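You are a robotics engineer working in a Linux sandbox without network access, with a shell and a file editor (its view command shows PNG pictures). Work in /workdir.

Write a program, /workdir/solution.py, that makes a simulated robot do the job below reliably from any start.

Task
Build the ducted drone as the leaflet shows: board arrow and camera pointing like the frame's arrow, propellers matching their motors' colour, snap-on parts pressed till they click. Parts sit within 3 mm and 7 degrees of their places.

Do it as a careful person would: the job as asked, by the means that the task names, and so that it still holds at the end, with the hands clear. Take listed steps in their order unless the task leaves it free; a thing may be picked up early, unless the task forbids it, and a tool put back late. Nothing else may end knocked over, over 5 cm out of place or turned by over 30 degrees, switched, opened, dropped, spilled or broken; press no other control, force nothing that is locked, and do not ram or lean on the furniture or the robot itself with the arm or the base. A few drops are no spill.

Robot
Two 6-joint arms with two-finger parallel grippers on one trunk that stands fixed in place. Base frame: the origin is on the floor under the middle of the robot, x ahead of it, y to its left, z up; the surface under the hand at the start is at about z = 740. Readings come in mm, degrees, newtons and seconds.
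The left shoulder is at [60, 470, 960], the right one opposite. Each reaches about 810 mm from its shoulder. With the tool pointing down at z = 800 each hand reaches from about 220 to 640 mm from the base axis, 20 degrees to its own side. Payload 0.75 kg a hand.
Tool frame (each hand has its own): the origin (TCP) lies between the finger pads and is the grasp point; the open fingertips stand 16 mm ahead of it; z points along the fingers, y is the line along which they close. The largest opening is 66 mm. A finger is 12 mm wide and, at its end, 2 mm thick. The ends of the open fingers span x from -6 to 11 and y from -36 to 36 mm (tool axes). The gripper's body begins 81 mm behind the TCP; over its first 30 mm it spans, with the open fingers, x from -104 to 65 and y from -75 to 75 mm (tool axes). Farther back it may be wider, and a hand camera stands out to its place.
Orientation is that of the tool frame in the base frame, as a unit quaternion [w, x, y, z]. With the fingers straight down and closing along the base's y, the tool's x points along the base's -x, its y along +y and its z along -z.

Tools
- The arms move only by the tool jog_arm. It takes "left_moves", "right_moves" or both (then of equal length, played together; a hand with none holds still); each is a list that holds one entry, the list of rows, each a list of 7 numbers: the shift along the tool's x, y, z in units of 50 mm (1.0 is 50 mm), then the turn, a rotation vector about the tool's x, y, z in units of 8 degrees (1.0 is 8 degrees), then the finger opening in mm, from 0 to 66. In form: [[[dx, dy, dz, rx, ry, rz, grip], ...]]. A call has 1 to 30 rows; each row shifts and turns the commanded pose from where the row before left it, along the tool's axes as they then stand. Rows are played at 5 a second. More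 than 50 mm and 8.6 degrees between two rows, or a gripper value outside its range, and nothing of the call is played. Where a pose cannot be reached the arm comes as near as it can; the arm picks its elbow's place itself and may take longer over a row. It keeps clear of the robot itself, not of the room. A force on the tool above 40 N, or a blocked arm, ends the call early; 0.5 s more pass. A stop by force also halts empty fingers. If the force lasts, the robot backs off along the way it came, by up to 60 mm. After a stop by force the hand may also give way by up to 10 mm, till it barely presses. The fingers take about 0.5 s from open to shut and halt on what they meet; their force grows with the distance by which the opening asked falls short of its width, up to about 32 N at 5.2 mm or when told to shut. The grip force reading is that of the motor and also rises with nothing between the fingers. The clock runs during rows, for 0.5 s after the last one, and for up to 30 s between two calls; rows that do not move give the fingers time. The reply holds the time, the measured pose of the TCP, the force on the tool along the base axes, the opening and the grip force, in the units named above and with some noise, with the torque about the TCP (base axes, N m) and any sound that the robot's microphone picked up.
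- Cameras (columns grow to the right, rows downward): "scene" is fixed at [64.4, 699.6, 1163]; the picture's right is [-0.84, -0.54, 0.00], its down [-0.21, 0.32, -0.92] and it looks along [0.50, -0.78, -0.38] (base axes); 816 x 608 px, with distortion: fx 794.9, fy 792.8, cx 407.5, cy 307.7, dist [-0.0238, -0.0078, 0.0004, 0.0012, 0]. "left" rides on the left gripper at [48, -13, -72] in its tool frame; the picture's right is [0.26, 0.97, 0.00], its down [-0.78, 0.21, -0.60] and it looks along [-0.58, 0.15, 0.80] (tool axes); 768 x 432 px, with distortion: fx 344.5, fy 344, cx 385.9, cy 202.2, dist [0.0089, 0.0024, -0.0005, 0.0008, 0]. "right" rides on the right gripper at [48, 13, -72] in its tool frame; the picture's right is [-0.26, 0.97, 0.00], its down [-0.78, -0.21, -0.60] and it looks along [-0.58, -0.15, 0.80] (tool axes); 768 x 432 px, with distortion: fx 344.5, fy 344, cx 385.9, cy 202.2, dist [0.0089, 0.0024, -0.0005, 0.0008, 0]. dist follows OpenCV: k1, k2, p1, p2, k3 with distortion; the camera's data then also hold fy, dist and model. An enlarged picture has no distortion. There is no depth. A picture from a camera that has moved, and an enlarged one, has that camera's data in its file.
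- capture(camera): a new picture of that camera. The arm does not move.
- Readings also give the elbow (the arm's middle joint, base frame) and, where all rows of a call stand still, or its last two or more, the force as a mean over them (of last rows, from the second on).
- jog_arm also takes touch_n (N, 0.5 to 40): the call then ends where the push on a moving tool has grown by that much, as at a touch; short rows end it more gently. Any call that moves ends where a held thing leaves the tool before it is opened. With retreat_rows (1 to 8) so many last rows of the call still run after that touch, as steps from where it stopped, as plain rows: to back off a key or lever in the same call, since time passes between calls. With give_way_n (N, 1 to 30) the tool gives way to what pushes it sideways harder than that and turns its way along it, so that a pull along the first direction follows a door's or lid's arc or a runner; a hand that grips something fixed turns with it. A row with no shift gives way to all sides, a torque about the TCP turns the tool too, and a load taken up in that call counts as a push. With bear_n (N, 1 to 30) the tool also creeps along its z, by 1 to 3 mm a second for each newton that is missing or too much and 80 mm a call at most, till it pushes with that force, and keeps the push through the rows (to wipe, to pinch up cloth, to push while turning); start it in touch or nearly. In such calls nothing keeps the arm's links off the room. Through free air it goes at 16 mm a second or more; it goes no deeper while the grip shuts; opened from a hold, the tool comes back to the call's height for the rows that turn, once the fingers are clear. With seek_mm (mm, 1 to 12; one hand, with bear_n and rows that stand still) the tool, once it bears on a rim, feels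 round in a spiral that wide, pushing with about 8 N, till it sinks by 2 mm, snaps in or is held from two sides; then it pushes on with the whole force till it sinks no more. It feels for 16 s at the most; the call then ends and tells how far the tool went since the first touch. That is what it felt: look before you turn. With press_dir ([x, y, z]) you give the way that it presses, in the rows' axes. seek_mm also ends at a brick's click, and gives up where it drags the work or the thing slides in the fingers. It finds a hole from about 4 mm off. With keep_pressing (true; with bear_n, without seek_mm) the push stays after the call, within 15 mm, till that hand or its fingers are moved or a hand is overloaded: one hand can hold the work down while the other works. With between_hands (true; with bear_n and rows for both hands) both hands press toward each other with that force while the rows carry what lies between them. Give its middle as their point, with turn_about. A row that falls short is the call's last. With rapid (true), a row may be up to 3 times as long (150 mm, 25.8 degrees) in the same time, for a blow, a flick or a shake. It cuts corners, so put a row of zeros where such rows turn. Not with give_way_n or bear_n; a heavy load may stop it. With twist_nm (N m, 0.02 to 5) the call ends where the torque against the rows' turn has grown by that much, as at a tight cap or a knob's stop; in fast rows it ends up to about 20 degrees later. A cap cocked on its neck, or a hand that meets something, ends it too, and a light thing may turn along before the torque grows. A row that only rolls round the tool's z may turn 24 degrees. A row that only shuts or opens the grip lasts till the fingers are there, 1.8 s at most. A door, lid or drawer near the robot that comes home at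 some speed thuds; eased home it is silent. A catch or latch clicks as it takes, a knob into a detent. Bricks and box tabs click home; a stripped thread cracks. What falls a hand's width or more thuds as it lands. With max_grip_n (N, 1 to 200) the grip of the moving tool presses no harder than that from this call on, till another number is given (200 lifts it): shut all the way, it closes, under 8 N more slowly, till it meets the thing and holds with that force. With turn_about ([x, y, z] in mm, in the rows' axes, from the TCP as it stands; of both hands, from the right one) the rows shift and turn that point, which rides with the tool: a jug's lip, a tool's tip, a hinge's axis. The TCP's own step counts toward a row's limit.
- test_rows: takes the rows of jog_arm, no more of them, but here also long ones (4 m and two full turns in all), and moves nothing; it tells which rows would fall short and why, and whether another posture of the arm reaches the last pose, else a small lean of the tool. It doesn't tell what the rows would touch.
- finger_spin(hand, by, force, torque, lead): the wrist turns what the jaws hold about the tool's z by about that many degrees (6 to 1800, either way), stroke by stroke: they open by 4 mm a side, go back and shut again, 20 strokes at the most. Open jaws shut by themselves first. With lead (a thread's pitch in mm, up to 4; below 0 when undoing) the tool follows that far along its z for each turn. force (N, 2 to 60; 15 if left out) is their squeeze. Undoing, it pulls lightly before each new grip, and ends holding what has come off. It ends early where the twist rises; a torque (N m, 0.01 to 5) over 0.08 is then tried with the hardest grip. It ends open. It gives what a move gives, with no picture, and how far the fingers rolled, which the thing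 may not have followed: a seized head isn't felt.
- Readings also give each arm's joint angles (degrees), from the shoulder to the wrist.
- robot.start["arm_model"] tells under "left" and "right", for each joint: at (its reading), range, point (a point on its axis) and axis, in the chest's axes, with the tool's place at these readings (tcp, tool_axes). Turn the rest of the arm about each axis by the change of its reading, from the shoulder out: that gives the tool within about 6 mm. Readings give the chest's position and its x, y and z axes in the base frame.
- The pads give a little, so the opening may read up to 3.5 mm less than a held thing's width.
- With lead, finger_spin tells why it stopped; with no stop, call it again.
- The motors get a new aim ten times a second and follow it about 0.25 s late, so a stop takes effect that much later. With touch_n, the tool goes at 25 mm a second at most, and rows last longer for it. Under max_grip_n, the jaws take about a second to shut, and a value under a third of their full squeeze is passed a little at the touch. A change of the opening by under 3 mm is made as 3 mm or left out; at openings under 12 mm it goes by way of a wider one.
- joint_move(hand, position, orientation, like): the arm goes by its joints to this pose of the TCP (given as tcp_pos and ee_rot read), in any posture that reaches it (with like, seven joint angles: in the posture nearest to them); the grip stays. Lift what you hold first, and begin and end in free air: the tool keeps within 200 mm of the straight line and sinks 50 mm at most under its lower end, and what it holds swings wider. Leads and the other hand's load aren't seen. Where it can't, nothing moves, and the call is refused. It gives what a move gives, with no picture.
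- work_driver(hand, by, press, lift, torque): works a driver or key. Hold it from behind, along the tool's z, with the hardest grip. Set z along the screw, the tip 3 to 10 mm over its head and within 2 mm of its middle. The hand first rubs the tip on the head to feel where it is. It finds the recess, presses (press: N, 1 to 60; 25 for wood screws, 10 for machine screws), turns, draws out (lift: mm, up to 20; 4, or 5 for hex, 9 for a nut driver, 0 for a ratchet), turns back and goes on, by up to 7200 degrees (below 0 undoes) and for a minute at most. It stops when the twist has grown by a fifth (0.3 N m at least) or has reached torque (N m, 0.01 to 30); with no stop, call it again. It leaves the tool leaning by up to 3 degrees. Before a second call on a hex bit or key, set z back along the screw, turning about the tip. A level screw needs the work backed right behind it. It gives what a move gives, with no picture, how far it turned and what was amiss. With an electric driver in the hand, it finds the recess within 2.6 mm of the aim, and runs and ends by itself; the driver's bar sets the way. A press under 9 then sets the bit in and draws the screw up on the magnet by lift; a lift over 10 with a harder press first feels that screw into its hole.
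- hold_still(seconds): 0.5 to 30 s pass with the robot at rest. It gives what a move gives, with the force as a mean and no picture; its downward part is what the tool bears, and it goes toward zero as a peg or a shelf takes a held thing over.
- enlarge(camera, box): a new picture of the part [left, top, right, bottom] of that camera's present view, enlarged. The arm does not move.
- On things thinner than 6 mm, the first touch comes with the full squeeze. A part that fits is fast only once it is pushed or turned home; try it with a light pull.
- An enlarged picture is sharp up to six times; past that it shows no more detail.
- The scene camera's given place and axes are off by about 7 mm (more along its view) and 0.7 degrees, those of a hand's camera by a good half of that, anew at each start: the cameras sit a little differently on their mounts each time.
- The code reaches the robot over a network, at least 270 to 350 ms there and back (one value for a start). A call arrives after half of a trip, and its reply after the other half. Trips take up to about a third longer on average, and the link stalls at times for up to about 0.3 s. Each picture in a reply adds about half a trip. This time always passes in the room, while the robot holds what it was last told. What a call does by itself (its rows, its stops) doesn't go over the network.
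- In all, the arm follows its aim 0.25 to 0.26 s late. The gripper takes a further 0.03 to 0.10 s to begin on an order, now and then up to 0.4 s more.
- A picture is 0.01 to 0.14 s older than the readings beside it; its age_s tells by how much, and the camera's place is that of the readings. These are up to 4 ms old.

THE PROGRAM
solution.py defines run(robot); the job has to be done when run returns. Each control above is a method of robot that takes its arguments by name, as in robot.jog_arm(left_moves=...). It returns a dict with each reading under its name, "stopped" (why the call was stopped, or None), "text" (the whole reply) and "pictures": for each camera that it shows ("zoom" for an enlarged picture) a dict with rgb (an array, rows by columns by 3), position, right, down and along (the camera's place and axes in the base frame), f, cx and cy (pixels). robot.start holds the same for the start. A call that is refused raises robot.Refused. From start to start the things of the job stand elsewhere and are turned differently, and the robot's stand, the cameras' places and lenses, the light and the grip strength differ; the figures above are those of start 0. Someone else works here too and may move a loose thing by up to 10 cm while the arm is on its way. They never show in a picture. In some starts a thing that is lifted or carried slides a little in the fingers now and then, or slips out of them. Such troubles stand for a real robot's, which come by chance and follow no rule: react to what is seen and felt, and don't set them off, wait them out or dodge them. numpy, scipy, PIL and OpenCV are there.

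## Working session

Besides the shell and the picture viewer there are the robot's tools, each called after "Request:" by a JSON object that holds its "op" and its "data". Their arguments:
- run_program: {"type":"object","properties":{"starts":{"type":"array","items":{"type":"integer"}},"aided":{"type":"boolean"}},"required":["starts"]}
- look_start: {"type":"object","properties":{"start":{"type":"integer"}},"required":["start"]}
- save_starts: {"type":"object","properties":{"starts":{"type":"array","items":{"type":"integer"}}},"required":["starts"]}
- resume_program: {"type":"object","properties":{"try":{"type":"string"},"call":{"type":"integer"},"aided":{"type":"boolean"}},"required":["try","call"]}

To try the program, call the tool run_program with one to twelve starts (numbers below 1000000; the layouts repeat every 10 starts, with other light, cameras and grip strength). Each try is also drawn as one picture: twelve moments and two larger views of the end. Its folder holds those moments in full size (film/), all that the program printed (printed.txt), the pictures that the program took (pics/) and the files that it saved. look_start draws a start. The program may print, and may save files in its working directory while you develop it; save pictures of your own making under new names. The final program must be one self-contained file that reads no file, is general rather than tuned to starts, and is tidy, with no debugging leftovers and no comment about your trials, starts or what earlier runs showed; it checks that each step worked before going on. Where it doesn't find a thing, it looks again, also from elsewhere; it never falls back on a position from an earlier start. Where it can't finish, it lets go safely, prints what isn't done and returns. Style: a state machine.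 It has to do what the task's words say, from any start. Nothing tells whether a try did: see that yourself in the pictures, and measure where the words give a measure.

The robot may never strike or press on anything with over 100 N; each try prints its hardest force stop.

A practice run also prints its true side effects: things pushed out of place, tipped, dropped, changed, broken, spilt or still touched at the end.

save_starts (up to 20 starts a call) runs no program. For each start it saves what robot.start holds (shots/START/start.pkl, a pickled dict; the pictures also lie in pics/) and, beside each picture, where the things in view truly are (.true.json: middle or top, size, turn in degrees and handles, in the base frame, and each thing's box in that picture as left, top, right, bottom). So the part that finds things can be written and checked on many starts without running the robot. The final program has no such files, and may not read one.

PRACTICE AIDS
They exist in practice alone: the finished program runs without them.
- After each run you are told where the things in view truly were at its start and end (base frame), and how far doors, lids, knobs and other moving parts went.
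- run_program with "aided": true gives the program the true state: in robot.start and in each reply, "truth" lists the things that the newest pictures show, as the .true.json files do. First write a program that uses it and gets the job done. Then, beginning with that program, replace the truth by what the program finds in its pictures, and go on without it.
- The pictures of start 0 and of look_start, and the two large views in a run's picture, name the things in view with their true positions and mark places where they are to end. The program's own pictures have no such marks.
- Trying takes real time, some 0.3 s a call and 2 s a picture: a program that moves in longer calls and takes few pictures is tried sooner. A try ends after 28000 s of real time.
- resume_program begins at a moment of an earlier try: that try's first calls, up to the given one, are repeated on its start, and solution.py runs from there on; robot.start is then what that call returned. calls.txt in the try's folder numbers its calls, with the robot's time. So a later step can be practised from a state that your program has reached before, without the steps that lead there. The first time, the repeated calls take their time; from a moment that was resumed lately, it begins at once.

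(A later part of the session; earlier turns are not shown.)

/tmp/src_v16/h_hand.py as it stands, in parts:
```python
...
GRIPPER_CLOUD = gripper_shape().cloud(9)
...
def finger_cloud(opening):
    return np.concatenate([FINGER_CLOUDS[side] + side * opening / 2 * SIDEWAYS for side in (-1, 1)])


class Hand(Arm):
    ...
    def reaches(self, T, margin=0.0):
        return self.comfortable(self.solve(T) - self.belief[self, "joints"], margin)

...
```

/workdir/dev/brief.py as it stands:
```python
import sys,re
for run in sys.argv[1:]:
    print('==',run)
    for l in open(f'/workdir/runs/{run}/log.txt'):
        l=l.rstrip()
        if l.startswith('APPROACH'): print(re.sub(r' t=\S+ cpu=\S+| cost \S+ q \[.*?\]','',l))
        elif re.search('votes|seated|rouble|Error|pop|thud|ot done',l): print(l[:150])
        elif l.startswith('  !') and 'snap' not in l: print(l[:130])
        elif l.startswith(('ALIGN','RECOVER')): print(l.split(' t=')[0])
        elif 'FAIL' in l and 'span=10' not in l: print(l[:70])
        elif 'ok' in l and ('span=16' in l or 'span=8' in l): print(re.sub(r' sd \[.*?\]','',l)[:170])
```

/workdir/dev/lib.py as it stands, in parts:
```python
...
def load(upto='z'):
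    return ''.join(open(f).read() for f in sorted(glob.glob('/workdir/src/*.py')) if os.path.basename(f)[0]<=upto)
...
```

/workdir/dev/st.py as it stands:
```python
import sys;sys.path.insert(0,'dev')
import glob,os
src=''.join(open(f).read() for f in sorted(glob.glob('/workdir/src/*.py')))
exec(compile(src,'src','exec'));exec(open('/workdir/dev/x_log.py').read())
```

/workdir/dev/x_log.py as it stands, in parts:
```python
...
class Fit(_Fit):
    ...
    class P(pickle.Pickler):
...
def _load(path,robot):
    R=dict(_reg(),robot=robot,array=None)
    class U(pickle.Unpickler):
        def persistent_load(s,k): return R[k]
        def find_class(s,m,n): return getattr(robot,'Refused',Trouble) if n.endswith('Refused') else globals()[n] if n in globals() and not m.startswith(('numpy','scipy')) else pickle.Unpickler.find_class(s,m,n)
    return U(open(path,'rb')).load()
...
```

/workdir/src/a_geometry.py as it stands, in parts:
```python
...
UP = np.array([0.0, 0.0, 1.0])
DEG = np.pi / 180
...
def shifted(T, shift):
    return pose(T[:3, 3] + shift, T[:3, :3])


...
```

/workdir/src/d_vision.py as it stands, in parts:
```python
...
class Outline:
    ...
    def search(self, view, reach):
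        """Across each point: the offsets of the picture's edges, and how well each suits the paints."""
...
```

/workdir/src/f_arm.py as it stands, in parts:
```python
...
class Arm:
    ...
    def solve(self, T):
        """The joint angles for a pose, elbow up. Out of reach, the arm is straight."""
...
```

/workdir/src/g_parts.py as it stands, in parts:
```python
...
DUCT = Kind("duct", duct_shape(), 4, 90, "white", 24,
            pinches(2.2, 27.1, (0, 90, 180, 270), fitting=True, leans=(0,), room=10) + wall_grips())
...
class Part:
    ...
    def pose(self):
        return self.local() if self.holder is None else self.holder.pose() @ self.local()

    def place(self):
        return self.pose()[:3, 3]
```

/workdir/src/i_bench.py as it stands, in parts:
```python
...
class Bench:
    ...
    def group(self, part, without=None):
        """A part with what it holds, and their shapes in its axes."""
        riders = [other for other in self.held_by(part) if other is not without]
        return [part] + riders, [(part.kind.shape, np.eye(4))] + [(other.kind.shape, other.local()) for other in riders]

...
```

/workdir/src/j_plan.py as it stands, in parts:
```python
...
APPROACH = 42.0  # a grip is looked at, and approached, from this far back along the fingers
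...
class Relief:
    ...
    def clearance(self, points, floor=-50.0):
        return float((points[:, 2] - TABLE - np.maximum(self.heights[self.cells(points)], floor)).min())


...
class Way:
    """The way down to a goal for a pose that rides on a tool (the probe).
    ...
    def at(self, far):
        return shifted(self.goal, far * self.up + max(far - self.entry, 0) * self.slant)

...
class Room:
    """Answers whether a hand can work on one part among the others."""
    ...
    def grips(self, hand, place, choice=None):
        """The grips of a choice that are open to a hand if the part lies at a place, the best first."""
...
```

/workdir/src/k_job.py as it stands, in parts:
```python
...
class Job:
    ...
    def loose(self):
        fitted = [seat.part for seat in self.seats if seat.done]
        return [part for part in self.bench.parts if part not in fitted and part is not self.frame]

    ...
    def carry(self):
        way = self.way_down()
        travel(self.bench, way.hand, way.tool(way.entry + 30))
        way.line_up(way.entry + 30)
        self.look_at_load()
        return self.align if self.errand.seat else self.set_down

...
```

View /tmp/a.png

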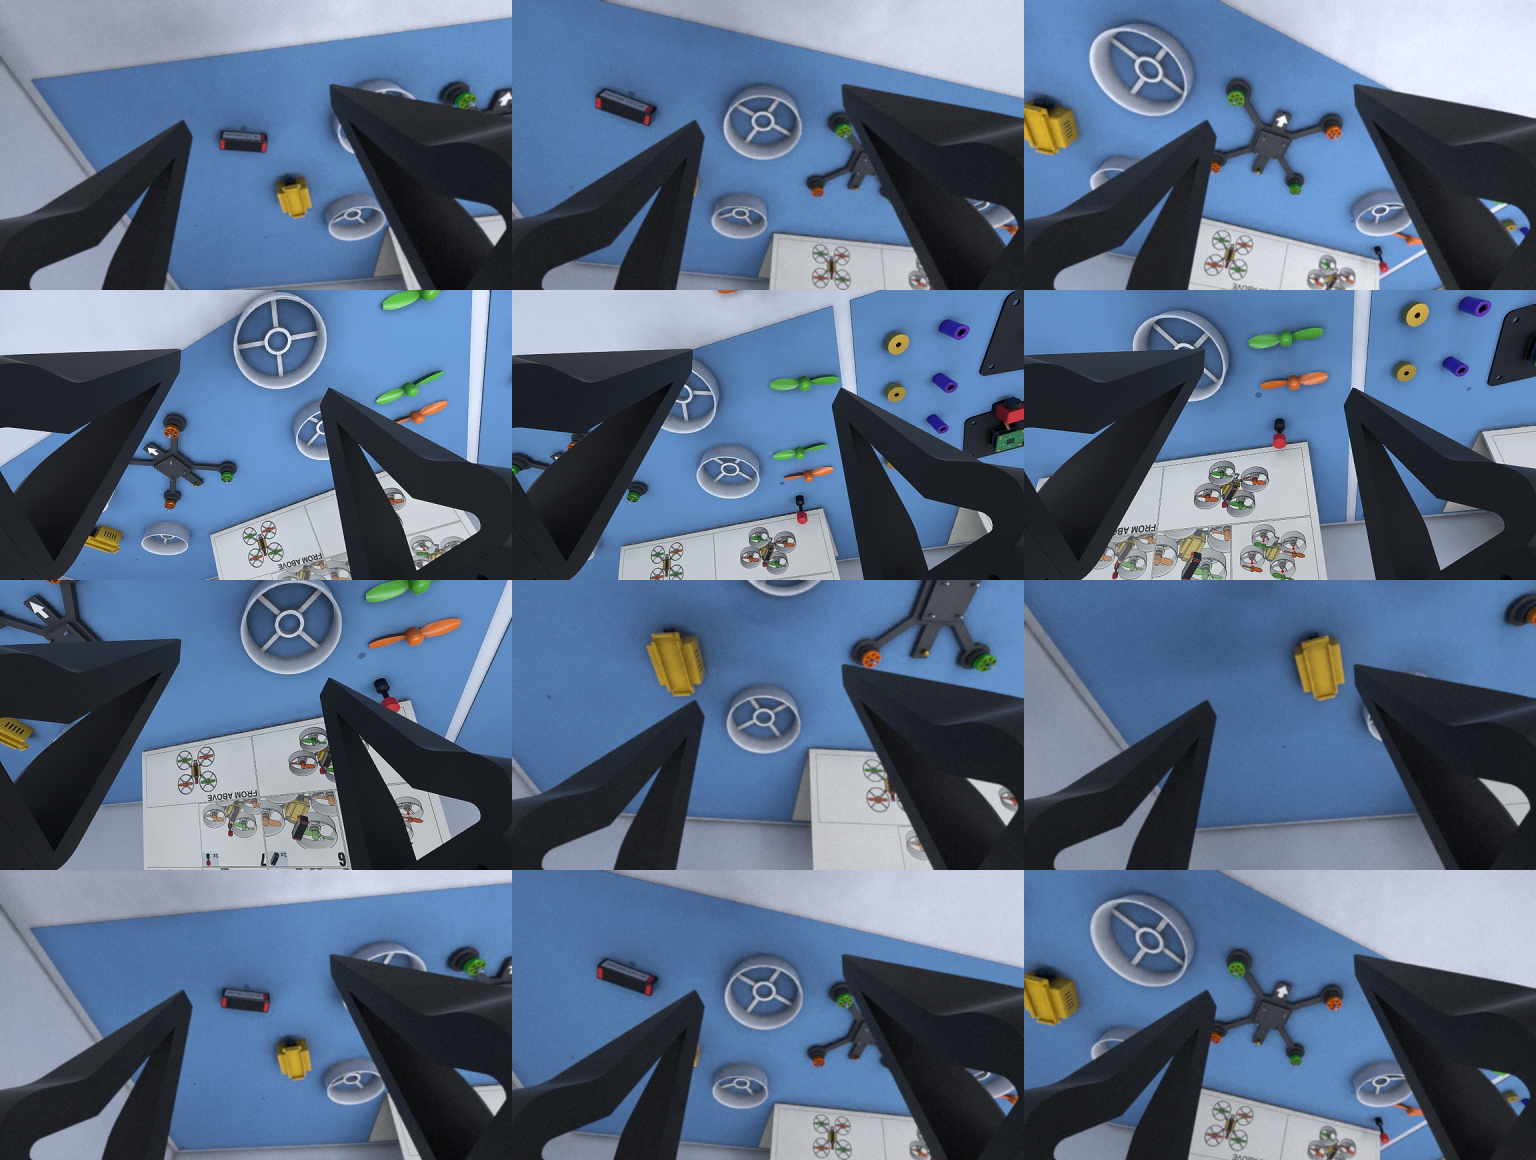

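```bash
cd /workdir && cat > dev/rel.py <<'E'
import sys,pickle,re,numpy as np
np.set_printoptions(precision=1,suppress=True,linewidth=200)
for run in sys.argv[2:]:
    M={c:(k,o) for c,n,k,o in pickle.load(open(f'/workdir/runs/{run}/log.pkl','rb'))['moves']};L=open(f'/workdir/runs/{run}/log.txt').read()
    for m in re.finditer(r'PRESS c(\d+)((?:(?!PRESS).)*?)CHECK c(\d+).*?seated (.*?) (True|False) (\[.*?\])',L,re.S):
        if not re.search(sys.argv[1],m.group(4)): continue
        cs=[c for c in M if int(m.group(1))<=c<=int(m.group(3))];op=next(c for c in cs if M[c][0]['right_moves'][0][0][6]>0);i=cs.index(op)
        a,b,c=(M[x][1] for x in cs[i-2:i+1]);P=lambda o:np.array(o['right_tcp_pos']);t=np.arctan2(P(a)[1]+470,P(a)[0]-60);R=np.array([[np.cos(t),np.sin(t),0],[-np.sin(t),np.cos(t),0],[0,0,1]])
        h=re.findall(r'held (\[.*?\])',L[:m.start()])[-1]
        print(run[4:],op,m.group(4)[:6],'n',m.group(2).count('bear'),'F',R@a['right_force'],'relax',R@(P(b)-P(a)),R@b['right_force'],'open',R@(P(c)-P(b)),a['right_grip_width'],h.strip('[]').split()[:3],'POP' if 'pop' in m.group(2) else '')
E
python3 dev/rel.py 'prop|anten|batt' 017_start12 017_start13 017_start17
cat > /tmp/t.py <<'E'
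exec(open('dev/st.py').read())
J=_load('runs/017_start14/state_511.pkl',None)
print([(q.kind.name,q.place()[:2].round()) for q in J.bench.parts])
for p in J.loose():
  if p.kind is DUCT:
    room=Room(J.bench,p);h=J.right
    for g in p.kind.grips[:4]:
        tool=p.pose()@g.tool;way=Way(h,tool,np.eye(4),-tool[:3,2])
        r=[h.reaches(T,1) for T in (tool,way.at(APPROACH),shifted(tool,60*UP))]
        bulk=np.concatenate([carry(way.at(far),GRIPPER_CLOUD) for far in (0,APPROACH)]);f=finger_cloud(g.opening)
        print(r,f"{g.cost:.1f} {(h.solve(tool)/DEG).round()} x{bulk[:,0].min():.0f} b{room.others.clearance(bulk,room.floor):.0f}",[round(room.others.clearance(carry(way.at(far),f))) for far in (0,20,40)])
E
python3 /tmp/t.py; python3 dev/brief.py 017_start14 | grep APPROACH
```

```text
start12 757 green  n 1 F [-0.4  0.5 18.5] relax [-0.1 -0.1  0.4] [-0.   1.3  2.4] open [ 1.1 -3.3 -0.1] 11.7 ['-0.8', '-0.14', '-1.53'] 
start12 863 orange n 1 F [-10.    0.6  19. ] relax [0.  0.  0.3] [1.7 2.  1.8] open [ 0.9 -2.3  0. ] 11.7 ['-0.03', '0.06', '-1.13'] 
start12 1032 orange n 2 F [-3.6 -0.1 21.9] relax [ 0.5 -0.4  0.4] [3.2 1.5 4.8] open [ 0.1 -4.5  0.1] 11.6 ['-1.54', '-0.02', '-2.76'] 
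start12 1138 green  n 2 F [-1.   0.6 19.9] relax [-0.1 -0.2  0.3] [-4.8  2.3  2.7] open [ 1.4 -5.7 -0.2] 11.6 ['-0.99', '-0.', '-2.31'] 
start12 1200 batter n 1 F [-2.5  1.5 22.3] relax [-0.  -0.2  0.4] [-4.3  3.1  3.6] open [ 0.9 -5.9  0.1] 17.9 ['0.47', '0.04', '-0.89'] 
start12 1329 antenn n 1 F [-11.5   0.6  17.7] relax [ 0.7 -0.4  0.2] [7.  2.  6.3] open [ 1.1 -5.8  0.3] 14.5 ['0.2', '0.38', '-0.6'] 
start13 771 green  n 1 F [-4.7  0.4 19.8] relax [0.1 0.1 0.1] [-0.1  0.6 -3.8] open [ 0.1 -0.8  0.1] 11.5 ['-0.92', '0.06', '-2.83'] 
start13 878 orange n 2 F [-1.6  0.6 19.5] relax [ 0.1 -0.1  0.2] [-1.8  0.1 -3.2] open [ 0.3 -0.   0.2] 11.5 ['0.07', '0.09', '-1.94'] 
start13 995 orange n 2 F [ 1.  -0.5 22.6] relax [-0.1 -0.   0.6] [ 9.9  0.5 -2.4] open [ 0.8 -0.6  0.3] 11.2 ['-1.27', '-0.01', '-4.26'] POP
start13 1029 orange n 4 F [ 5.6  0.4 20.1] relax [ 0.2 -0.1  0.4] [ 6.2  0.1 -1.1] open [ 0.4 -0.7  0.3] 11.8 ['-1.27', '-0.01', '-4.26'] 
start13 1153 green  n 2 F [ 3.8  0.  18.1] relax [0.  0.  0.1] [ 3.3  0.2 -2.8] open [ 0.1 -0.6  0.2] 11.5 ['-0.46', '0.05', '-2.5'] 
start13 1209 batter n 1 F [-1.7  0.8 19.9] relax [-0.1  0.1  0.2] [-6.7  0.6 -2.9] open [ 0.4 -0.7  0.6] 17.9 ['-0.37', '0.33', '0.55'] 
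start13 1328 antenn n 1 F [-4.9  0.1 15.7] relax [-0.9 -1.7  0.4] [-8.1  0.2 -3. ] open [ 0.2 -0.7  0.3] 14.4 ['0.12', '0.39', '0.24'] 
start17 836 green  n 1 F [-6.5  1.  19.8] relax [0.  0.2 0.3] [-3.4  0.  -1.7] open [0.2 0.2 0.2] 11.6 ['-1.44', '0.01', '-1.7'] 
start17 942 orange n 1 F [-2.2  0.2 20.7] relax [-0.3  0.2  0.4] [-0.6 -0.4 -3. ] open [0.5 0.5 0.2] 11.6 ['0.12', '0.04', '-1.08'] 
start17 1050 orange n 2 F [ 4.4  0.1 19.6] relax [0.3 1.  1.1] [ 5.1 -0.1 -2. ] open [0.5 0.5 0.2] 11.6 ['-1.94', '0.03', '-2.24'] 
start17 1166 green  n 3 F [ 2.6  1.  24.2] relax [1.8 0.7 1.7] [ 4.5 -0.2 -1.3] open [0.  0.3 0.1] 11.6 ['-0.44', '0.02', '0.61'] 
start17 1204 green  n 7 F [ 3.9  0.8 29. ] relax [-0.1  0.2  1.5] [-13.6  -0.1  -1.9] open [0.5 0.  0.2] 11.6 ['-0.44', '0.02', '0.61'] 
start17 1263 batter n 2 F [-1.2  0.8 18.1] relax [-0.2  0.3  0.4] [-5.3 -1.1 -2.6] open [-0.1  0.8  0.4] 17.7 ['-0.11', '-0.11', '-1.01'] 
start17 1374 antenn n 1 F [ 5.8  0.6 16.1] relax [-1.1  0.9  0.4] [-6.1 -0.9 -3.2] open [0.3 1.3 0.2] 14.6 ['-0.21', '-0.03', '0.35'] 
[('duct', array([ 376., -268.])), ('flight board', array([ 374., -189.])), ('battery', array([ 520., -424.])), ('duct', array([ 294., -185.])), ('canopy', array([ 374., -189.])), ('frame', array([ 374., -189.])), ('duct', array([680.,  50.])), ('antenna', array([580., 137.])), ('green propeller', array([588., 240.])), ('green propeller', array([453., 227.])), ('orange propeller', array([645., 206.])), ('orange propeller', array([354., 140.])), ('duct', array([666.,  56.]))]
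[False, False, False] 0.0 [40. 78. 13.  0. 89. 35.] x599 b54 [-15, 6, 31]
[False, False, False] 0.0 [ 40.  78.  13.   0.  89. -54.] x592 b54 [-20, 7, 36]
[False, False, False] 0.0 [  40.   78.   13.    0.   89. -145.] x560 b54 [-13, 6, 29]
[False, False, False] 0.0 [ 40.  78.  13.   0.  89. 125.] x592 b54 [-20, 6, 36]
[False, False, False] 0.0 [41. 78. 13.  0. 89. 33.] x584 b54 [-17, 0, 16]
[False, False, False] 0.0 [ 41.  78.  13.   0.  89. -56.] x577 b54 [-18, -4, 16]
[False, False, False] 0.0 [  41.   78.   13.    0.   89. -146.] x545 b54 [-15, 0, 16]
[False, False, False] 0.0 [ 41.  78.  13.   0.  89. 123.] x577 b54 [-17, -4, 16]
APPROACH c53 right frame at [535.94 -90.83] roll 25 lean 8 -> [ 370. -185.]
APPROACH c102 right flight board at [ 465.96 -425.59] roll -25 lean 0 -> seat
APPROACH c166 right canopy at [ 637.66 -407.44] roll 3 lean 0 -> seat
APPROACH c255 right duct at [ 470.75 -290.98] roll 15 lean 0 -> seat
APPROACH c317 left duct at [500.01  97.99] roll -43 lean 0 -> [320.   0.]
APPROACH c325 left duct at [475.7   99.93] roll 38 lean 0 -> [320.   0.]
APPROACH c372 right duct at [320.22  -0.43] roll -19 lean 0 -> seat
APPROACH c387 right duct at [ 664.   -284.67] roll -73 lean 0 -> [ 560. -280.]
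APPROACH c447 right duct at [ 560.4  -281.12] roll 31 lean 0 -> seat
```

```bash
cd /workdir; ls; wc -l src/*.py; cat src/a_geometry.py src/b_shape.py
```

```text
dev
lay.py
mont.py
pics
runs
shots
solution.py
src
start0
   92 src/a_geometry.py
   76 src/b_shape.py
  150 src/c_models.py
  245 src/d_vision.py
   47 src/e_belief.py
  152 src/f_arm.py
  132 src/g_parts.py
   84 src/h_hand.py
  190 src/i_bench.py
  131 src/j_plan.py
  371 src/k_job.py
 1670 total
import copy
import itertools
import re

import cv2
import numpy as np
from scipy.spatial.transform import Rotation

# ---------------------------------------------------------------- geometry
# Poses are 4x4 matrices, lengths are mm, and angles are radians unless a name says otherwise.

TABLE = 740.0
UP = np.array([0.0, 0.0, 1.0])
DEG = np.pi / 180


def turn(vector):
    return cv2.Rodrigues(np.asarray(vector, float))[0]


def turn_vector(matrix):
    return Rotation.from_matrix(matrix).as_rotvec()


def pose(position=(0, 0, 0), rotation=None):
    T = np.eye(4)
    T[:3, 3] = position
    if rotation is not None:
        T[:3, :3] = rotation
    return T


def level(x, y, z, yaw=0.0):
    return pose((x, y, z), turn(UP * yaw))


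def inverse(T):
    return pose(-T[:3, :3].T @ T[:3, 3], T[:3, :3].T)


def carry(T, points):
    return np.asarray(points, float) @ T[:3, :3].T + T[:3, 3]


def shifted(T, shift):
    return pose(T[:3, 3] + shift, T[:3, :3])


def nudged(T, step):
    """T moved by step[:3] and turned about its own origin by step[3:], both in the outer axes."""
    return pose(T[:3, 3] + step[:3], turn(step[3:]) @ T[:3, :3])


def gap(goal, T):
    """The step that nudges T onto goal."""
    return np.r_[goal[:3, 3] - T[:3, 3], turn_vector(goal[:3, :3] @ T[:3, :3].T)]


def blend(A, B, share):
    return nudged(A, gap(B, A) * share)


def yaw_of(T):
    return np.arctan2(T[1, 0] - T[0, 1], T[0, 0] + T[1, 1])


def lean_of(T):
    return np.arccos(np.clip(T[2, 2], -1, 1))


def wrap(angle, period=2 * np.pi):
    return (angle + period / 2) % period - period / 2


def norm(vector):
    return np.linalg.norm(vector, axis=-1)


def unit(vector):
    return vector / np.maximum(norm(vector), 1e-12)[..., None]


def skew(v):
    return np.array([[0, -v[2], v[1]], [v[2], 0, -v[0]], [-v[1], v[0], 0]])


def aligning(a, b):
    """The smallest rotation that takes the unit vector a to b."""
    axis = np.cross(a, b)
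    return turn(unit(axis) * np.arctan2(norm(axis), a @ b))


# ---------------------------------------------------------------- shapes

PAINTS = ["ground", "black", "white", "orange", "green", "yellow", "red", "blue", "gold", "steel", "label", "gloss"]


class Shape:
    """A painted polygon model, kept as triangles (what hides what) and edges (what is fitted)."""

    def __init__(self):
        self.points, self.faces = [], []

    def loft(self, rings, paint, caps=(True, True)):
        """Skin over anticlockwise rings that follow each other upward."""
        first, n = len(self.points), len(rings[0])
        self.points.extend(np.concatenate(rings))
        index = first + np.arange(len(rings) * n).reshape(-1, n)
        for low, high in zip(index, index[1:]):
            for i in range(n):
                self.faces.append(([low[i - 1], low[i], high[i], high[i - 1]], paint))
        if caps[0]:
            self.faces.append((list(index[0, ::-1]), paint))
        if caps[1]:
            self.faces.append((list(index[-1]), paint))

    def lathe(self, profile, paint, at=(0, 0), sides=20, caps=(True, True)):
        a = np.arange(sides) * 2 * np.pi / sides
        grow = 1 + (np.pi / sides) ** 2 / 3
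        self.loft([np.c_[at[0] + grow * r * np.cos(a), at[1] + grow * r * np.sin(a), np.full(sides, z)]
                   for r, z in profile], paint, caps)

    def slab(self, sections, paint, T=np.eye(4)):
        """Skin over rectangles given as (x0, x1, y0, y1, z)."""
        self.loft([carry(T, [(x0, y0, z), (x1, y0, z), (x1, y1, z), (x0, y1, z)])
                   for x0, x1, y0, y1, z in sections], paint)

    def box(self, x, y, z, paint, T=np.eye(4), bevel=0.0):
        sections = [(*x, *y, z[0]), (*x, *y, z[1] - bevel)]
        if bevel:
            sections.append((x[0] + bevel, x[1] - bevel, y[0] + bevel, y[1] - bevel, z[1]))
        self.slab(sections, paint, T)

    def patch(self, corners, paint, T=np.eye(4)):
        self.loft([carry(T, corners)], paint, (False, True))

    def arrow(self, tail, neck, tip, shaft, head, z):
        self.patch([(tail, -shaft, z), (neck, -shaft, z), (neck, shaft, z), (tail, shaft, z)], "white")
        self.patch([(neck, -head, z), (tip, 0, z), (neck, head, z)], "white")

    def done(self):
        self.points = np.array(self.points)
        triangles, normals, paints, sides = [], [], [], {}
        for face, paint in self.faces:
            corners = self.points[face]
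            normal = unit(np.cross(corners, np.roll(corners, -1, 0)).sum(0))
            for i in range(1, len(face) - 1):
                triangles.append((face[0], face[i], face[i + 1]))
                normals.append(normal)
                paints.append(PAINTS.index(paint))
            for a, b in zip(face, face[1:] + face[:1]):
                sides.setdefault((min(a, b), max(a, b)), []).append(normal)
        self.triangles, self.normals, self.paints = np.array(triangles), np.array(normals), np.array(paints)
        self.edges = np.array(list(sides))
        self.edge_normals = np.array([(n[0], n[-1]) for n in sides.values()])
        border = np.array([len(n) == 1 for n in sides.values()])
        self.sharp = border | ((self.edge_normals[:, 0] * self.edge_normals[:, 1]).sum(1) < np.cos(40 * DEG))
        return self

    def cloud(self, spacing):
        """Points all over the surface and along the sharp edges."""
        random = np.random.default_rng(0)
        a, b, c = self.points[self.triangles].transpose(1, 0, 2)
        area = norm(np.cross(b - a, c - a)) / 2
        which = random.choice(len(area), int(area.sum() / spacing ** 2), p=area / area.sum())
        u, v, w = random.dirichlet((1, 1, 1), len(which)).T[..., None]
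        lines = [np.linspace(p, q, int(norm(q - p) / spacing) + 2)[:-1] for p, q in self.points[self.edges[self.sharp]]]
        return np.concatenate([u * a[which] + v * b[which] + w * c[which], *lines])
```

```bash
cd /workdir; cat src/c_models.py src/d_vision.py
```

```text
# Every part has its origin under its middle, x along the drone's arrow and z up.
MOTORS = [((54, 58), "green"), ((54, -58), "orange"), ((-54, 58), "orange"), ((-54, -58), "green")]
FLIP = level(0, 0, 0, np.pi)


def frame_shape():
    s = Shape()
    under, deck, plate, pin = 0.32, 3.68, 9.24, 12.94
    for (x, y), colour in MOTORS:
        flange, boss, base, bell, shaft = 13.78, 10.16, 8.54, 8.58, 1.98
        z_flange, z_boss, z_bell, z_top = 4.13, 11.82, 14.20, 20.71
        s.lathe([(flange, 0), (flange, z_flange)], "black", (x, y))
        s.lathe([(boss, z_flange), (boss, 10.80), (8.51, z_boss)], "black", (x, y), caps=(False, True))
        s.lathe([(base, z_boss), (base, z_bell)], "black", (x, y), caps=(False, False))
        s.lathe([(bell, z_bell), (bell, z_top - 0.5), (bell - 0.5, z_top)], colour, (x, y), 24)
        s.lathe([(shaft, z_top), (shaft, 27.20), (0.86, 28.71)], "steel", (x, y), 12)
        half, r = 4.31, 1.01
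        s.box((20, 70), (-half, half), (under, deck), "black", level(0, 0, 0, np.arctan2(y, x)), 0.4)
        s.lathe([(r, plate), (r, 14.68), (0.82, 15.91)], "steel", (np.sign(x) * pin, np.sign(y) * pin), 12)
    low, high, nose, tail, r = 23.80, 18.87, 8.74, 7.75, 2.54
    s.box((-low, low), (-low, low), (under, deck), "black", bevel=0.4)
    s.box((-high, high), (-high, high), (deck, plate), "black", bevel=0.6)
    s.box((20, 47.42), (-nose, nose), (under, deck), "black", bevel=0.4)
    s.box((-57.61, -20), (-tail, tail), (under, deck), "black", bevel=0.4)
    s.arrow(29.71, 36.89, 46.08, 2.82, 7.46, deck + 0.05)
    s.lathe([(r, deck), (r, 10.95), (0.22, 13.41)], "gold", (-49.00, 0), 12)
    return s.done()


def board_shape():
    s = Shape()
    half, corner, thick, hole, block, top = 17.00, 1.30, 1.76, 12.750, 8.25, 12.43
    outline = [carry(level(0, 0, 0, k * np.pi / 2), [(half, half - corner, 0), (half - corner, half, 0)])
               for k in range(4)]
    s.loft([np.concatenate(outline) + z * UP for z in (0, thick)], "blue")
    for x in (-hole, hole):
        for y in (-hole, hole):
            s.lathe([(3.10, thick + 0.05), (1.88, thick + 0.05)], "gold", (x, y), 16, (False, False))
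    length = 9.42
    s.box((-length, length), (-block, block), (thick, top), "blue", bevel=0.3)
    s.arrow(-6.79, -0.80, 6.96, 2.34, 6.19, top + 0.05)
    s.box((-15.48, -11.36), (-4, 4), (thick, 5.80), "steel", bevel=0.5)
    return s.done()


def canopy_shape():
    s = Shape()
    half, length, roof, floor, top = 21.5, 21.34, 23.89, 23.82, 28.74
    s.box((-length, length), (-half, half), (0, roof), "yellow", bevel=0.5)
    end, width = 32.17, 12.51
    s.box((-end, end), (-width, width), (22.19, floor), "yellow")
    rail, inner, outer, lip = 26.03, 9.90, 12.45, 11.23
    stop, stop_inner, stop_outer, stop_lip = 8.98, 28.73, 32.07, 30.72
    for T in (np.eye(4), FLIP):
        s.slab([(-rail, rail, inner, outer, floor), (-rail, rail, lip, outer, top)], "yellow", T)
        s.slab([(stop_inner, stop_outer, -stop, stop, floor), (stop_lip, stop_outer, -stop, stop, top)], "yellow", T)
    body, lens, axis = 7.68, 5.30, 12.66
    s.box((length, 26.78), (-body, body), (axis - body, axis + body), "gloss")
    a = np.arange(16) * np.pi / 8
    s.loft([np.c_[np.full(16, x), lens * np.cos(a), axis + lens * np.sin(a)] for x in (27, 33.00)], "gloss")
    return s.done()


def duct_shape():
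    s = Shape()
    outer, inner, lip, foot, top = 42.63, 40.89, 43.76, 0, 25.81
    wall = [(outer, foot), (outer, top - 3), (lip, top - 0.7), (lip - 0.3, top - 0.1), (lip - 0.9, top),
            (lip - 1.6, top - 0.5), (inner + 0.3, top - 2), (inner, top - 5), (inner, foot), (outer, foot)]
    s.lathe(wall, "white", sides=48, caps=(False, False))
    hub, bore, high = 13.53, 10.25, 6.64
    s.lathe([(bore, 0), (hub, 0), (hub, high), (bore, high), (bore, 0)], "white", sides=24, caps=(False, False))
    half, low, up = 2.35, 0, 3.03
    for k in range(4):
        s.box((12, 41), (-half, half), (low, up), "white", level(0, 0, 0, (k + 0.5) * np.pi / 2))
    return s.done()


def propeller_shape(colour):
    s = Shape()
    hub, shoulder, dome = 6.37, 11.41, 4.65
    arc = np.linspace(0, 1.84, 6)
    s.lathe([(hub, 0), *zip(hub * np.cos(arc), shoulder + dome * np.sin(arc))], colour, sides=24)
    hand = -1 if colour == "green" else 1
    # distance from the axis, then the upper and the lower edge of the blade as (sideways, height)
    sections = [(5.5, 2.73, 5.94, -2.62, 2.29),
                (12.0, 4.91, 6.96, -4.74, 1.36),
                (18.0, 5.75, 6.97, -5.55, 1.34),
                (24.0, 6.11, 6.69, -5.84, 1.66),
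                (30.0, 5.78, 6.17, -5.49, 2.23),
                (34.0, 4.78, 5.60, -4.42, 2.76),
                (38.0, 2.99, 4.97, -2.60, 3.57)]
    for T in (np.eye(4), FLIP):
        rings = []
        for r, xa, za, xb, zb in sections:
            ring = [(hand * xa, r, za), (0, r, (za + zb) / 2 + 0.5), (hand * xb, r, zb), (0, r, (za + zb) / 2 - 0.3)]
            rings.append(carry(T, ring[::-hand]))
        s.loft(rings, colour)
    return s.done()


def battery_shape():
    s = Shape()
    length, half, top, r = 28.86, 9.21, 18.0, 0.99
    rounding = [(0, r), (0.3 * r, 0.3 * r), (r, 0), (top - r, 0), (top - 0.3 * r, 0.3 * r), (top, r)]
    s.slab([(inset - length, length - inset, inset - half, half - inset, z) for z, inset in rounding], "gloss")
    near, far, wide = 23.09, 27.31, 6.13
    start, band, end, low, high = -25.24, -20.07, 25.33, 3.94, 16.17
    for T in (np.eye(4), FLIP):
        z, y = top + 0.05, -half - 0.05
        s.patch([(near, -wide, z), (far, -wide, z), (far, wide, z), (near, wide, z)], "red", T)
        for a, b, paint in ((start, band, "red"), (band, end, "label")):
            s.patch([(a, y, low), (b, y, low), (b, y, high), (a, y, high)], paint, T)
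    return s.done()


def antenna_shape():
    s = Shape()
    foot, stem, cap = 6.99, 2.96, 8.0
    s.lathe([(foot, 0), (foot, 11.95), (stem, 15.08), (stem, 30)], "black", sides=24)
    s.lathe([(5.10, 30.10), (cap, 32.89), (cap, 43.11), (5.71, 45.54)], "red", sides=24)
    return s.done()


def finger_shape(side):
    """The tapered end of one finger in the tool's axes, with its pad at y = 0."""
    s = Shape()
    # z, then the two edges along x, the pad side and the back
    sections = [(-30, -17.78, 17.71, 4.44, 21.85), (16, -1.42, 8.72, 0.00, 1.23)]
    rings = [[(x0, side * pad, z), (x1, side * pad, z), (x1, side * back, z), (x0, side * back, z)][::side]
             for z, x0, x1, pad, back in sections]
    s.loft(np.array(rings), "black", (False, True))
    return s.done()


def knuckle_shape(side):
    """The rest of that finger. It is drawn a little too large, since it only serves to hide things."""
    s = Shape()
    sections = [(-62, -26, 26, 4, 30), (-54, -27, 31, 3.5, 30), (-43, -24, 31, 3.5, 28), (-29, -18, 18.5, 3.7, 22.5)]
    s.slab([(x0, x1, *sorted((side * pad, side * back)), z) for z, x0, x1, pad, back in sections], "black")
    return s.done()


def gripper_shape():
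    """The bulk behind the fingers: their carriages, the body, the camera and the bracket."""
    s = Shape()
    s.box((-22, 22), (-62, 62), (-81, -62), "black")
    s.box((-30, 35), (-75, 75), (-111, -81), "black")
    s.box((44, 72), (-28, 28), (-90, -64), "black")
    s.box((-104, -25), (-25, 25), (-135, -96), "black")
    return s.done()
# ---------------------------------------------------------------- fitting shapes to pictures

# For each paint where it faces up: log red/green and log blue/green after white balance, and the spreads of both.
# Then its log brightness on a wall, how much brighter it is where it faces up, and the spread of that.
TINTS = np.array([
    [-0.20, 0.18, 0.18, 0.15, -0.25, 0.0, 0.5],
    [-0.04, 0.06, 0.10, 0.10, -1.1, 0.35, 0.32],
    [0.0, 0.01, 0.06, 0.06, -0.1, 0.3, 0.32],
    [0.60, -0.60, 0.18, 0.33, -0.55, 0.35, 0.32],
    [-0.57, -0.83, 0.20, 0.31, -0.6, 0.3, 0.32],
    [0.22, -1.0, 0.10, 0.38, -0.45, 0.4, 0.32],
    [1.10, 0.08, 0.26, 0.14, -0.7, 0.5, 0.32],
    [-0.48, 0.52, 0.33, 0.26, -0.95, 0.3, 0.32],
    [0.18, -0.55, 0.16, 0.33, -0.9, 0.7, 0.32],
    [-0.02, 0.04, 0.11, 0.11, -0.5, 0.55, 0.32],
    [0.0, 0.04, 0.08, 0.08, -0.1, 0.0, 0.32],
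    [-0.10, 0.15, 0.18, 0.20, -1.4, 0.0, 0.6],
])
BOUNCE = (-0.11, 0.12)  # walls take on this much of the mat's blue, give or take half of it
GROUND = 0
TRUSTED = 150  # the points of an outline err together, so more than these add no certainty
SIDE = 2.5  # how far beside an edge its two colours are read, in pixels


def tint(rgb):
    """Log red/green, log blue/green and log brightness."""
    log = np.log(np.maximum(rgb, 0) + 10.0)
    return np.stack([log[..., 0] - log[..., 1], log[..., 2] - log[..., 1], np.log(rgb.mean(-1) + 10.0)], -1)


def sample(image, pixels):
    pixels = pixels.astype(np.float32)
    return cv2.remap(image, pixels[..., 0], pixels[..., 1], cv2.INTER_LINEAR, borderMode=cv2.BORDER_REPLICATE)


def balance(rgb):
    """The gains that make the brighter, nearly colourless parts of a picture grey."""
    pixels = rgb[::3, ::3].reshape(-1, 3).astype(float)
    colour = tint(pixels[(pixels.max(1) < 250) & (pixels.min(1) > 70)])[:, :2]
    grey = np.zeros(2)
    for width in (0.12, 0.1, 0.08, 0.06, 0.05):
        weight = np.exp(-(norm(colour - grey) / width) ** 2)
        grey = weight @ colour / (weight.sum() + 3)
    return np.exp([-grey[0], 0, -grey[1]])


class View:
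    """An undistorted picture with the pose that the robot reports for its camera."""

    def __init__(self, picture, gains=(1, 1, 1)):
        self.rgb = cv2.GaussianBlur(picture["rgb"].astype(np.float32), (0, 0), 0.6) * np.float32(gains)
        self.height, self.width = self.rgb.shape[:2]
        self.f, self.centre = picture["f"], np.array([picture["cx"], picture["cy"]])
        u, _, v = np.linalg.svd(np.c_[picture["right"], picture["down"], picture["along"]])
        self.read = pose(picture["position"], u @ v)

    def project(self, points):
        return points[..., :2] / np.maximum(points[..., 2:], 1.0) * self.f + self.centre

    def ray(self, pixels):
        flat = (np.asarray(pixels, float) - self.centre) / self.f
        return np.concatenate([flat, np.ones_like(flat[..., :1])], -1)

    def contains(self, pixels, margin=0):
        return ((pixels > margin) & (pixels < np.array([self.width, self.height]) - 1 - margin)).all(-1)

    def reduced(self, factor):
        """A smaller and softer copy."""
        small = copy.copy(self)
        small.rgb = cv2.resize(self.rgb, None, fx=factor, fy=factor, interpolation=cv2.INTER_AREA)
        small.rgb = cv2.GaussianBlur(small.rgb, (0, 0), 0.8)
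        small.height, small.width = small.rgb.shape[:2]
        small.f, small.centre = self.f * factor, (self.centre + 0.5) * factor - 0.5
        return small


def cast(view, bodies, pixels):
    """What the rays through these pixels meet first: its depth, body number, paint and normal."""
    corners, normals, paints, owners = [], [], [], []
    for number, (shape, T) in enumerate(bodies):
        tri, normal = carry(T, shape.points)[shape.triangles], shape.normals @ T[:3, :3].T
        keep = ((tri[:, 0] * normal).sum(1) < 0) & (tri[..., 2].min(1) > 1)
        corners.append(tri[keep])
        normals.append(normal[keep])
        paints.append(shape.paints[keep])
        owners.append(np.full(keep.sum(), number))
    corners, normals, paints, owners = map(np.concatenate, (corners, normals, paints, owners))
    flat = view.project(corners)
    low, high = flat.min(1), flat.max(1)
    order = np.argsort(pixels[:, 0])
    first, last = np.searchsorted(pixels[order, 0], low[:, 0]), np.searchsorted(pixels[order, 0], high[:, 0])
    count = last - first
    t = np.repeat(np.arange(len(flat)), count)
    p = order[np.arange(count.sum()) - np.repeat(np.cumsum(count) - count - first, count)]
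    keep = (pixels[p, 1] >= low[t, 1]) & (pixels[p, 1] <= high[t, 1])
    t, p = t[keep], p[keep]
    a = flat[t] - pixels[p, None]
    b = np.roll(a, -1, 1)
    area = np.roll(a[..., 0] * b[..., 1] - a[..., 1] * b[..., 0], -1, 1)
    keep = ((area <= 0).all(1) | (area >= 0).all(1)) & (np.abs(area.sum(1)) > 1e-9)
    t, p, area = t[keep], p[keep], area[keep]
    z = area.sum(1) / (area / corners[t, :, 2]).sum(1)
    depth, owner = np.full(len(pixels), 1e6), np.full(len(pixels), -1)
    paint, normal = np.full(len(pixels), GROUND), np.zeros((len(pixels), 3))
    far_first = np.argsort(-z)
    t, p = t[far_first], p[far_first]
    depth[p], owner[p], paint[p], normal[p] = z[far_first], owners[t], paints[t], normals[t]
    return depth, owner, paint, normal


class Outline:
    """Points on the visible edges of some bodies, with the paint expected on either side of each."""

    def __init__(self, view, bodies, others, up, spacing):
        found = [self.candidates(view, shape, T, spacing) for shape, T in bodies]
        points, across, self.edge, self.share = (np.concatenate(part) for part in zip(*found))
        self.body = np.concatenate([np.full(len(f[0]), i) for i, f in enumerate(found)])
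        pixels = view.project(points)
        probes = np.concatenate([pixels, pixels - SIDE * across, pixels + SIDE * across])
        depth, owner, paint, normal = (np.reshape(a, (3, len(points)) + a.shape[1:])
                                       for a in cast(view, bodies + others, probes))
        hidden = (depth[0] < points[:, 2] - 0.8) | ((owner[1:] >= len(bodies)) & (depth[1:] < points[:, 2])).any(0)
        rise = np.where(owner[1:] < 0, 1.0, np.maximum(normal[1:] @ up, 0))
        shade = TINTS[paint[1:], 4] + TINTS[paint[1:], 5] * rise
        distinct = (paint[1] != paint[2]) | ((np.abs(rise[0] - rise[1]) > 0.55) & (shade[0] != shade[1]))
        keep = ~hidden & distinct
        self.points, self.across, self.pixels = points[keep], across[keep], pixels[keep]
        self.paint, self.rise, self.step = paint[1:, keep], rise[:, keep], (shade[1] - shade[0])[keep]
        self.edge, self.share, self.body = self.edge[keep], self.share[keep], self.body[keep]

    @staticmethod
    def candidates(view, shape, T, spacing):
        ends = carry(T, shape.points)[shape.edges]
        front = np.einsum("ekj,ej->ek", shape.edge_normals @ T[:3, :3].T, ends.mean(1)) < 0
        wanted = (front[:, 0] != front[:, 1]) | (shape.sharp & front.any(1))
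        index = np.flatnonzero(wanted & (ends[..., 2].min(1) > 5))
        flat = view.project(ends[index])
        along = flat[:, 1] - flat[:, 0]
        length = np.minimum(norm(along), 1500) + 1e-6
        total = np.cumsum(length)
        marks = np.arange(spacing / 2, length.sum(), spacing)
        which = np.minimum(np.searchsorted(total, marks), len(total) - 1)
        share = 1 - (total[which] - marks) / length[which]
        edge = index[which]
        points = ends[edge, 0] + share[:, None] * (ends[edge, 1] - ends[edge, 0])
        across = unit(along[which])[:, ::-1] * [1, -1]
        keep = view.contains(view.project(points), 4)
        return points[keep], across[keep], edge[keep], share[keep]

    def suits(self, left, right):
        """From 0 to 1: how well the tints on the two sides of each point agree with the paints."""
        doubt = np.where(self.paint[0] == self.paint[1], 0.2, np.hypot(*TINTS[self.paint, 6]))
        misfit = ((right[..., 2] - left[..., 2] - self.step[:, None]) / doubt[:, None]) ** 2
        for seen, paint, rise in zip((left, right), self.paint[..., None], self.rise[..., None]):
            for k in (0, 1):
                bounce = BOUNCE[k] * (1 - rise)
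                misfit += ((seen[..., k] - TINTS[paint, k] - bounce) / (TINTS[paint, k + 2] + np.abs(bounce) / 2)) ** 2
        return 1 / (1 + (misfit / 9) ** 2)

    def search(self, view, reach):
        """Across each point: the offsets of the picture's edges, and how well each suits the paints."""
        side = int(2 * SIDE)
        offsets = np.arange(-2 * reach - side, 2 * reach + side + 1) / 2
        rgb = sample(view.rgb, self.pixels[:, None] + offsets[:, None] * self.across[:, None])
        slope = norm(rgb[:, 2:] - rgb[:, :-2])
        before, here, after = (slope[:, side - 1 + k:slope.shape[1] - side + 1 + k] for k in (-1, 0, 1))
        peak = (here > before) & (here >= after)
        place = offsets[side:-side] + 0.25 * np.where(peak, (before - after) / np.minimum(before + after - 2 * here, -1e-6), 0)
        colour = tint(rgb)
        contrast = here / (rgb[:, side:-side].mean(-1) + 30)
        merit = peak * contrast ** 2 / (contrast ** 2 + 0.08 ** 2) * self.suits(colour[:, :-2 * side], colour[:, 2 * side:])
        best = np.argsort(-merit, 1)[:, :4]
        return np.take_along_axis(place, best, 1), np.take_along_axis(merit, best, 1)

    def jacobian(self, view, points):
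        """How far each point moves across its edge for a step of the point itself."""
        z = points[:, 2:]
        return view.f / z * np.c_[self.across, -(self.across * points[:, :2] / z).sum(1)]


def matches(places, merits, moved, width):
    """Soft choice among each point's edges: the weight of the point and its remaining offset."""
    offset = places - moved[:, None]
    weight = merits / (1 + (offset / width) ** 2) ** 2
    weight /= weight.sum(1, keepdims=True) + 0.1
    return weight.sum(1), (weight * offset).sum(1) / (weight.sum(1) + 1e-9)


class Fit:
    """The pose of a rigid group of shapes in a camera's frame that best explains a picture.

    members are (shape, pose in the group), others are (shape, pose in the camera's frame) and only hide.
    The guess counts as a measurement with the given covariance.
    """

    def __init__(self, view, members, guess, covariance, others, up, reaches=(20, 8, 4), start=None):
        self.pose = guess if start is None else start
        self.covariance, self.quality, self.count = covariance, 0.0, 0
        belief = np.linalg.inv(covariance)
        for reach in reaches:
            outline = Outline(view, [(shape, self.pose @ T) for shape, T in members], others, up,
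                              3.0 if reach < 6 else 4.5)
            self.count = len(outline.points)
            if self.count < 12:
                self.quality = 0.0
                return
            places, merits = outline.search(view, reach)
            local = carry(inverse(self.pose), outline.points)
            for width in np.geomspace(reach / 1.5, max(reach / 6, 0.8), 8):
                points = carry(self.pose, local)
                moved = ((view.project(points) - outline.pixels) * outline.across).sum(1)
                weight, offset = matches(places, merits, moved, width)
                J = outline.jacobian(view, points)
                J = np.c_[J, np.cross(points - self.pose[:3, 3], J)]
                weight = weight / (1.5 * width) ** 2 * min(1, TRUSTED / self.count)
                information = J.T @ (J * weight[:, None]) + belief
                pull = J.T @ (weight * offset) + belief @ gap(guess, self.pose)
                self.pose = nudged(self.pose, np.linalg.solve(information, pull))
            self.covariance = np.linalg.inv(information)
            self.hits = (merits * (np.abs(places - moved[:, None]) < 1.5)).max(1)
            self.outline, self.quality = outline, float(self.hits.mean())


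def scan(view, members, guesses, others, up, span):
    """Slide each guess across the picture by up to span mm. Gives (score, number, pose), the best first."""
    depth = guesses[0][2, 3]
    view = view.reduced(min(1.0, 1.4 * depth / view.f))
    colour = tint(view.rgb)
    steps = np.arange(-int(span * view.f / depth / 2) - 1, int(span * view.f / depth / 2) + 2) * 2.0
    shifts = np.stack(np.meshgrid(steps, steps), -1).reshape(-1, 2)
    shifts = shifts[norm(shifts) <= steps[-1] + 1]
    results = []
    for number, guess in enumerate(guesses):
        outline = Outline(view, [(shape, guess @ T) for shape, T in members], others, up, 5.0)
        if len(outline.points) < 8:
            continue
        left, right = (sample(colour, (outline.pixels + side * outline.across)[:, None] + shifts)
                       for side in (-0.8 * SIDE, 0.8 * SIDE))
        contrast = ((right - left) ** 2).sum(-1)
        score = (contrast / (contrast + 0.12 ** 2) * outline.suits(left, right)).sum(0) / (len(left) + 5)
        best = np.argmax(score * (1 - 0.15 * (norm(shifts) / steps[-1]) ** 2))
        middle = view.project(guess[:3, 3])
        swing = aligning(unit(view.ray(middle)), unit(view.ray(middle + shifts[best])))
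        results.append((score[best], number, pose(swing @ guess[:3, 3], guess[:3, :3])))
    return sorted(results, key=lambda result: -result[0])
```

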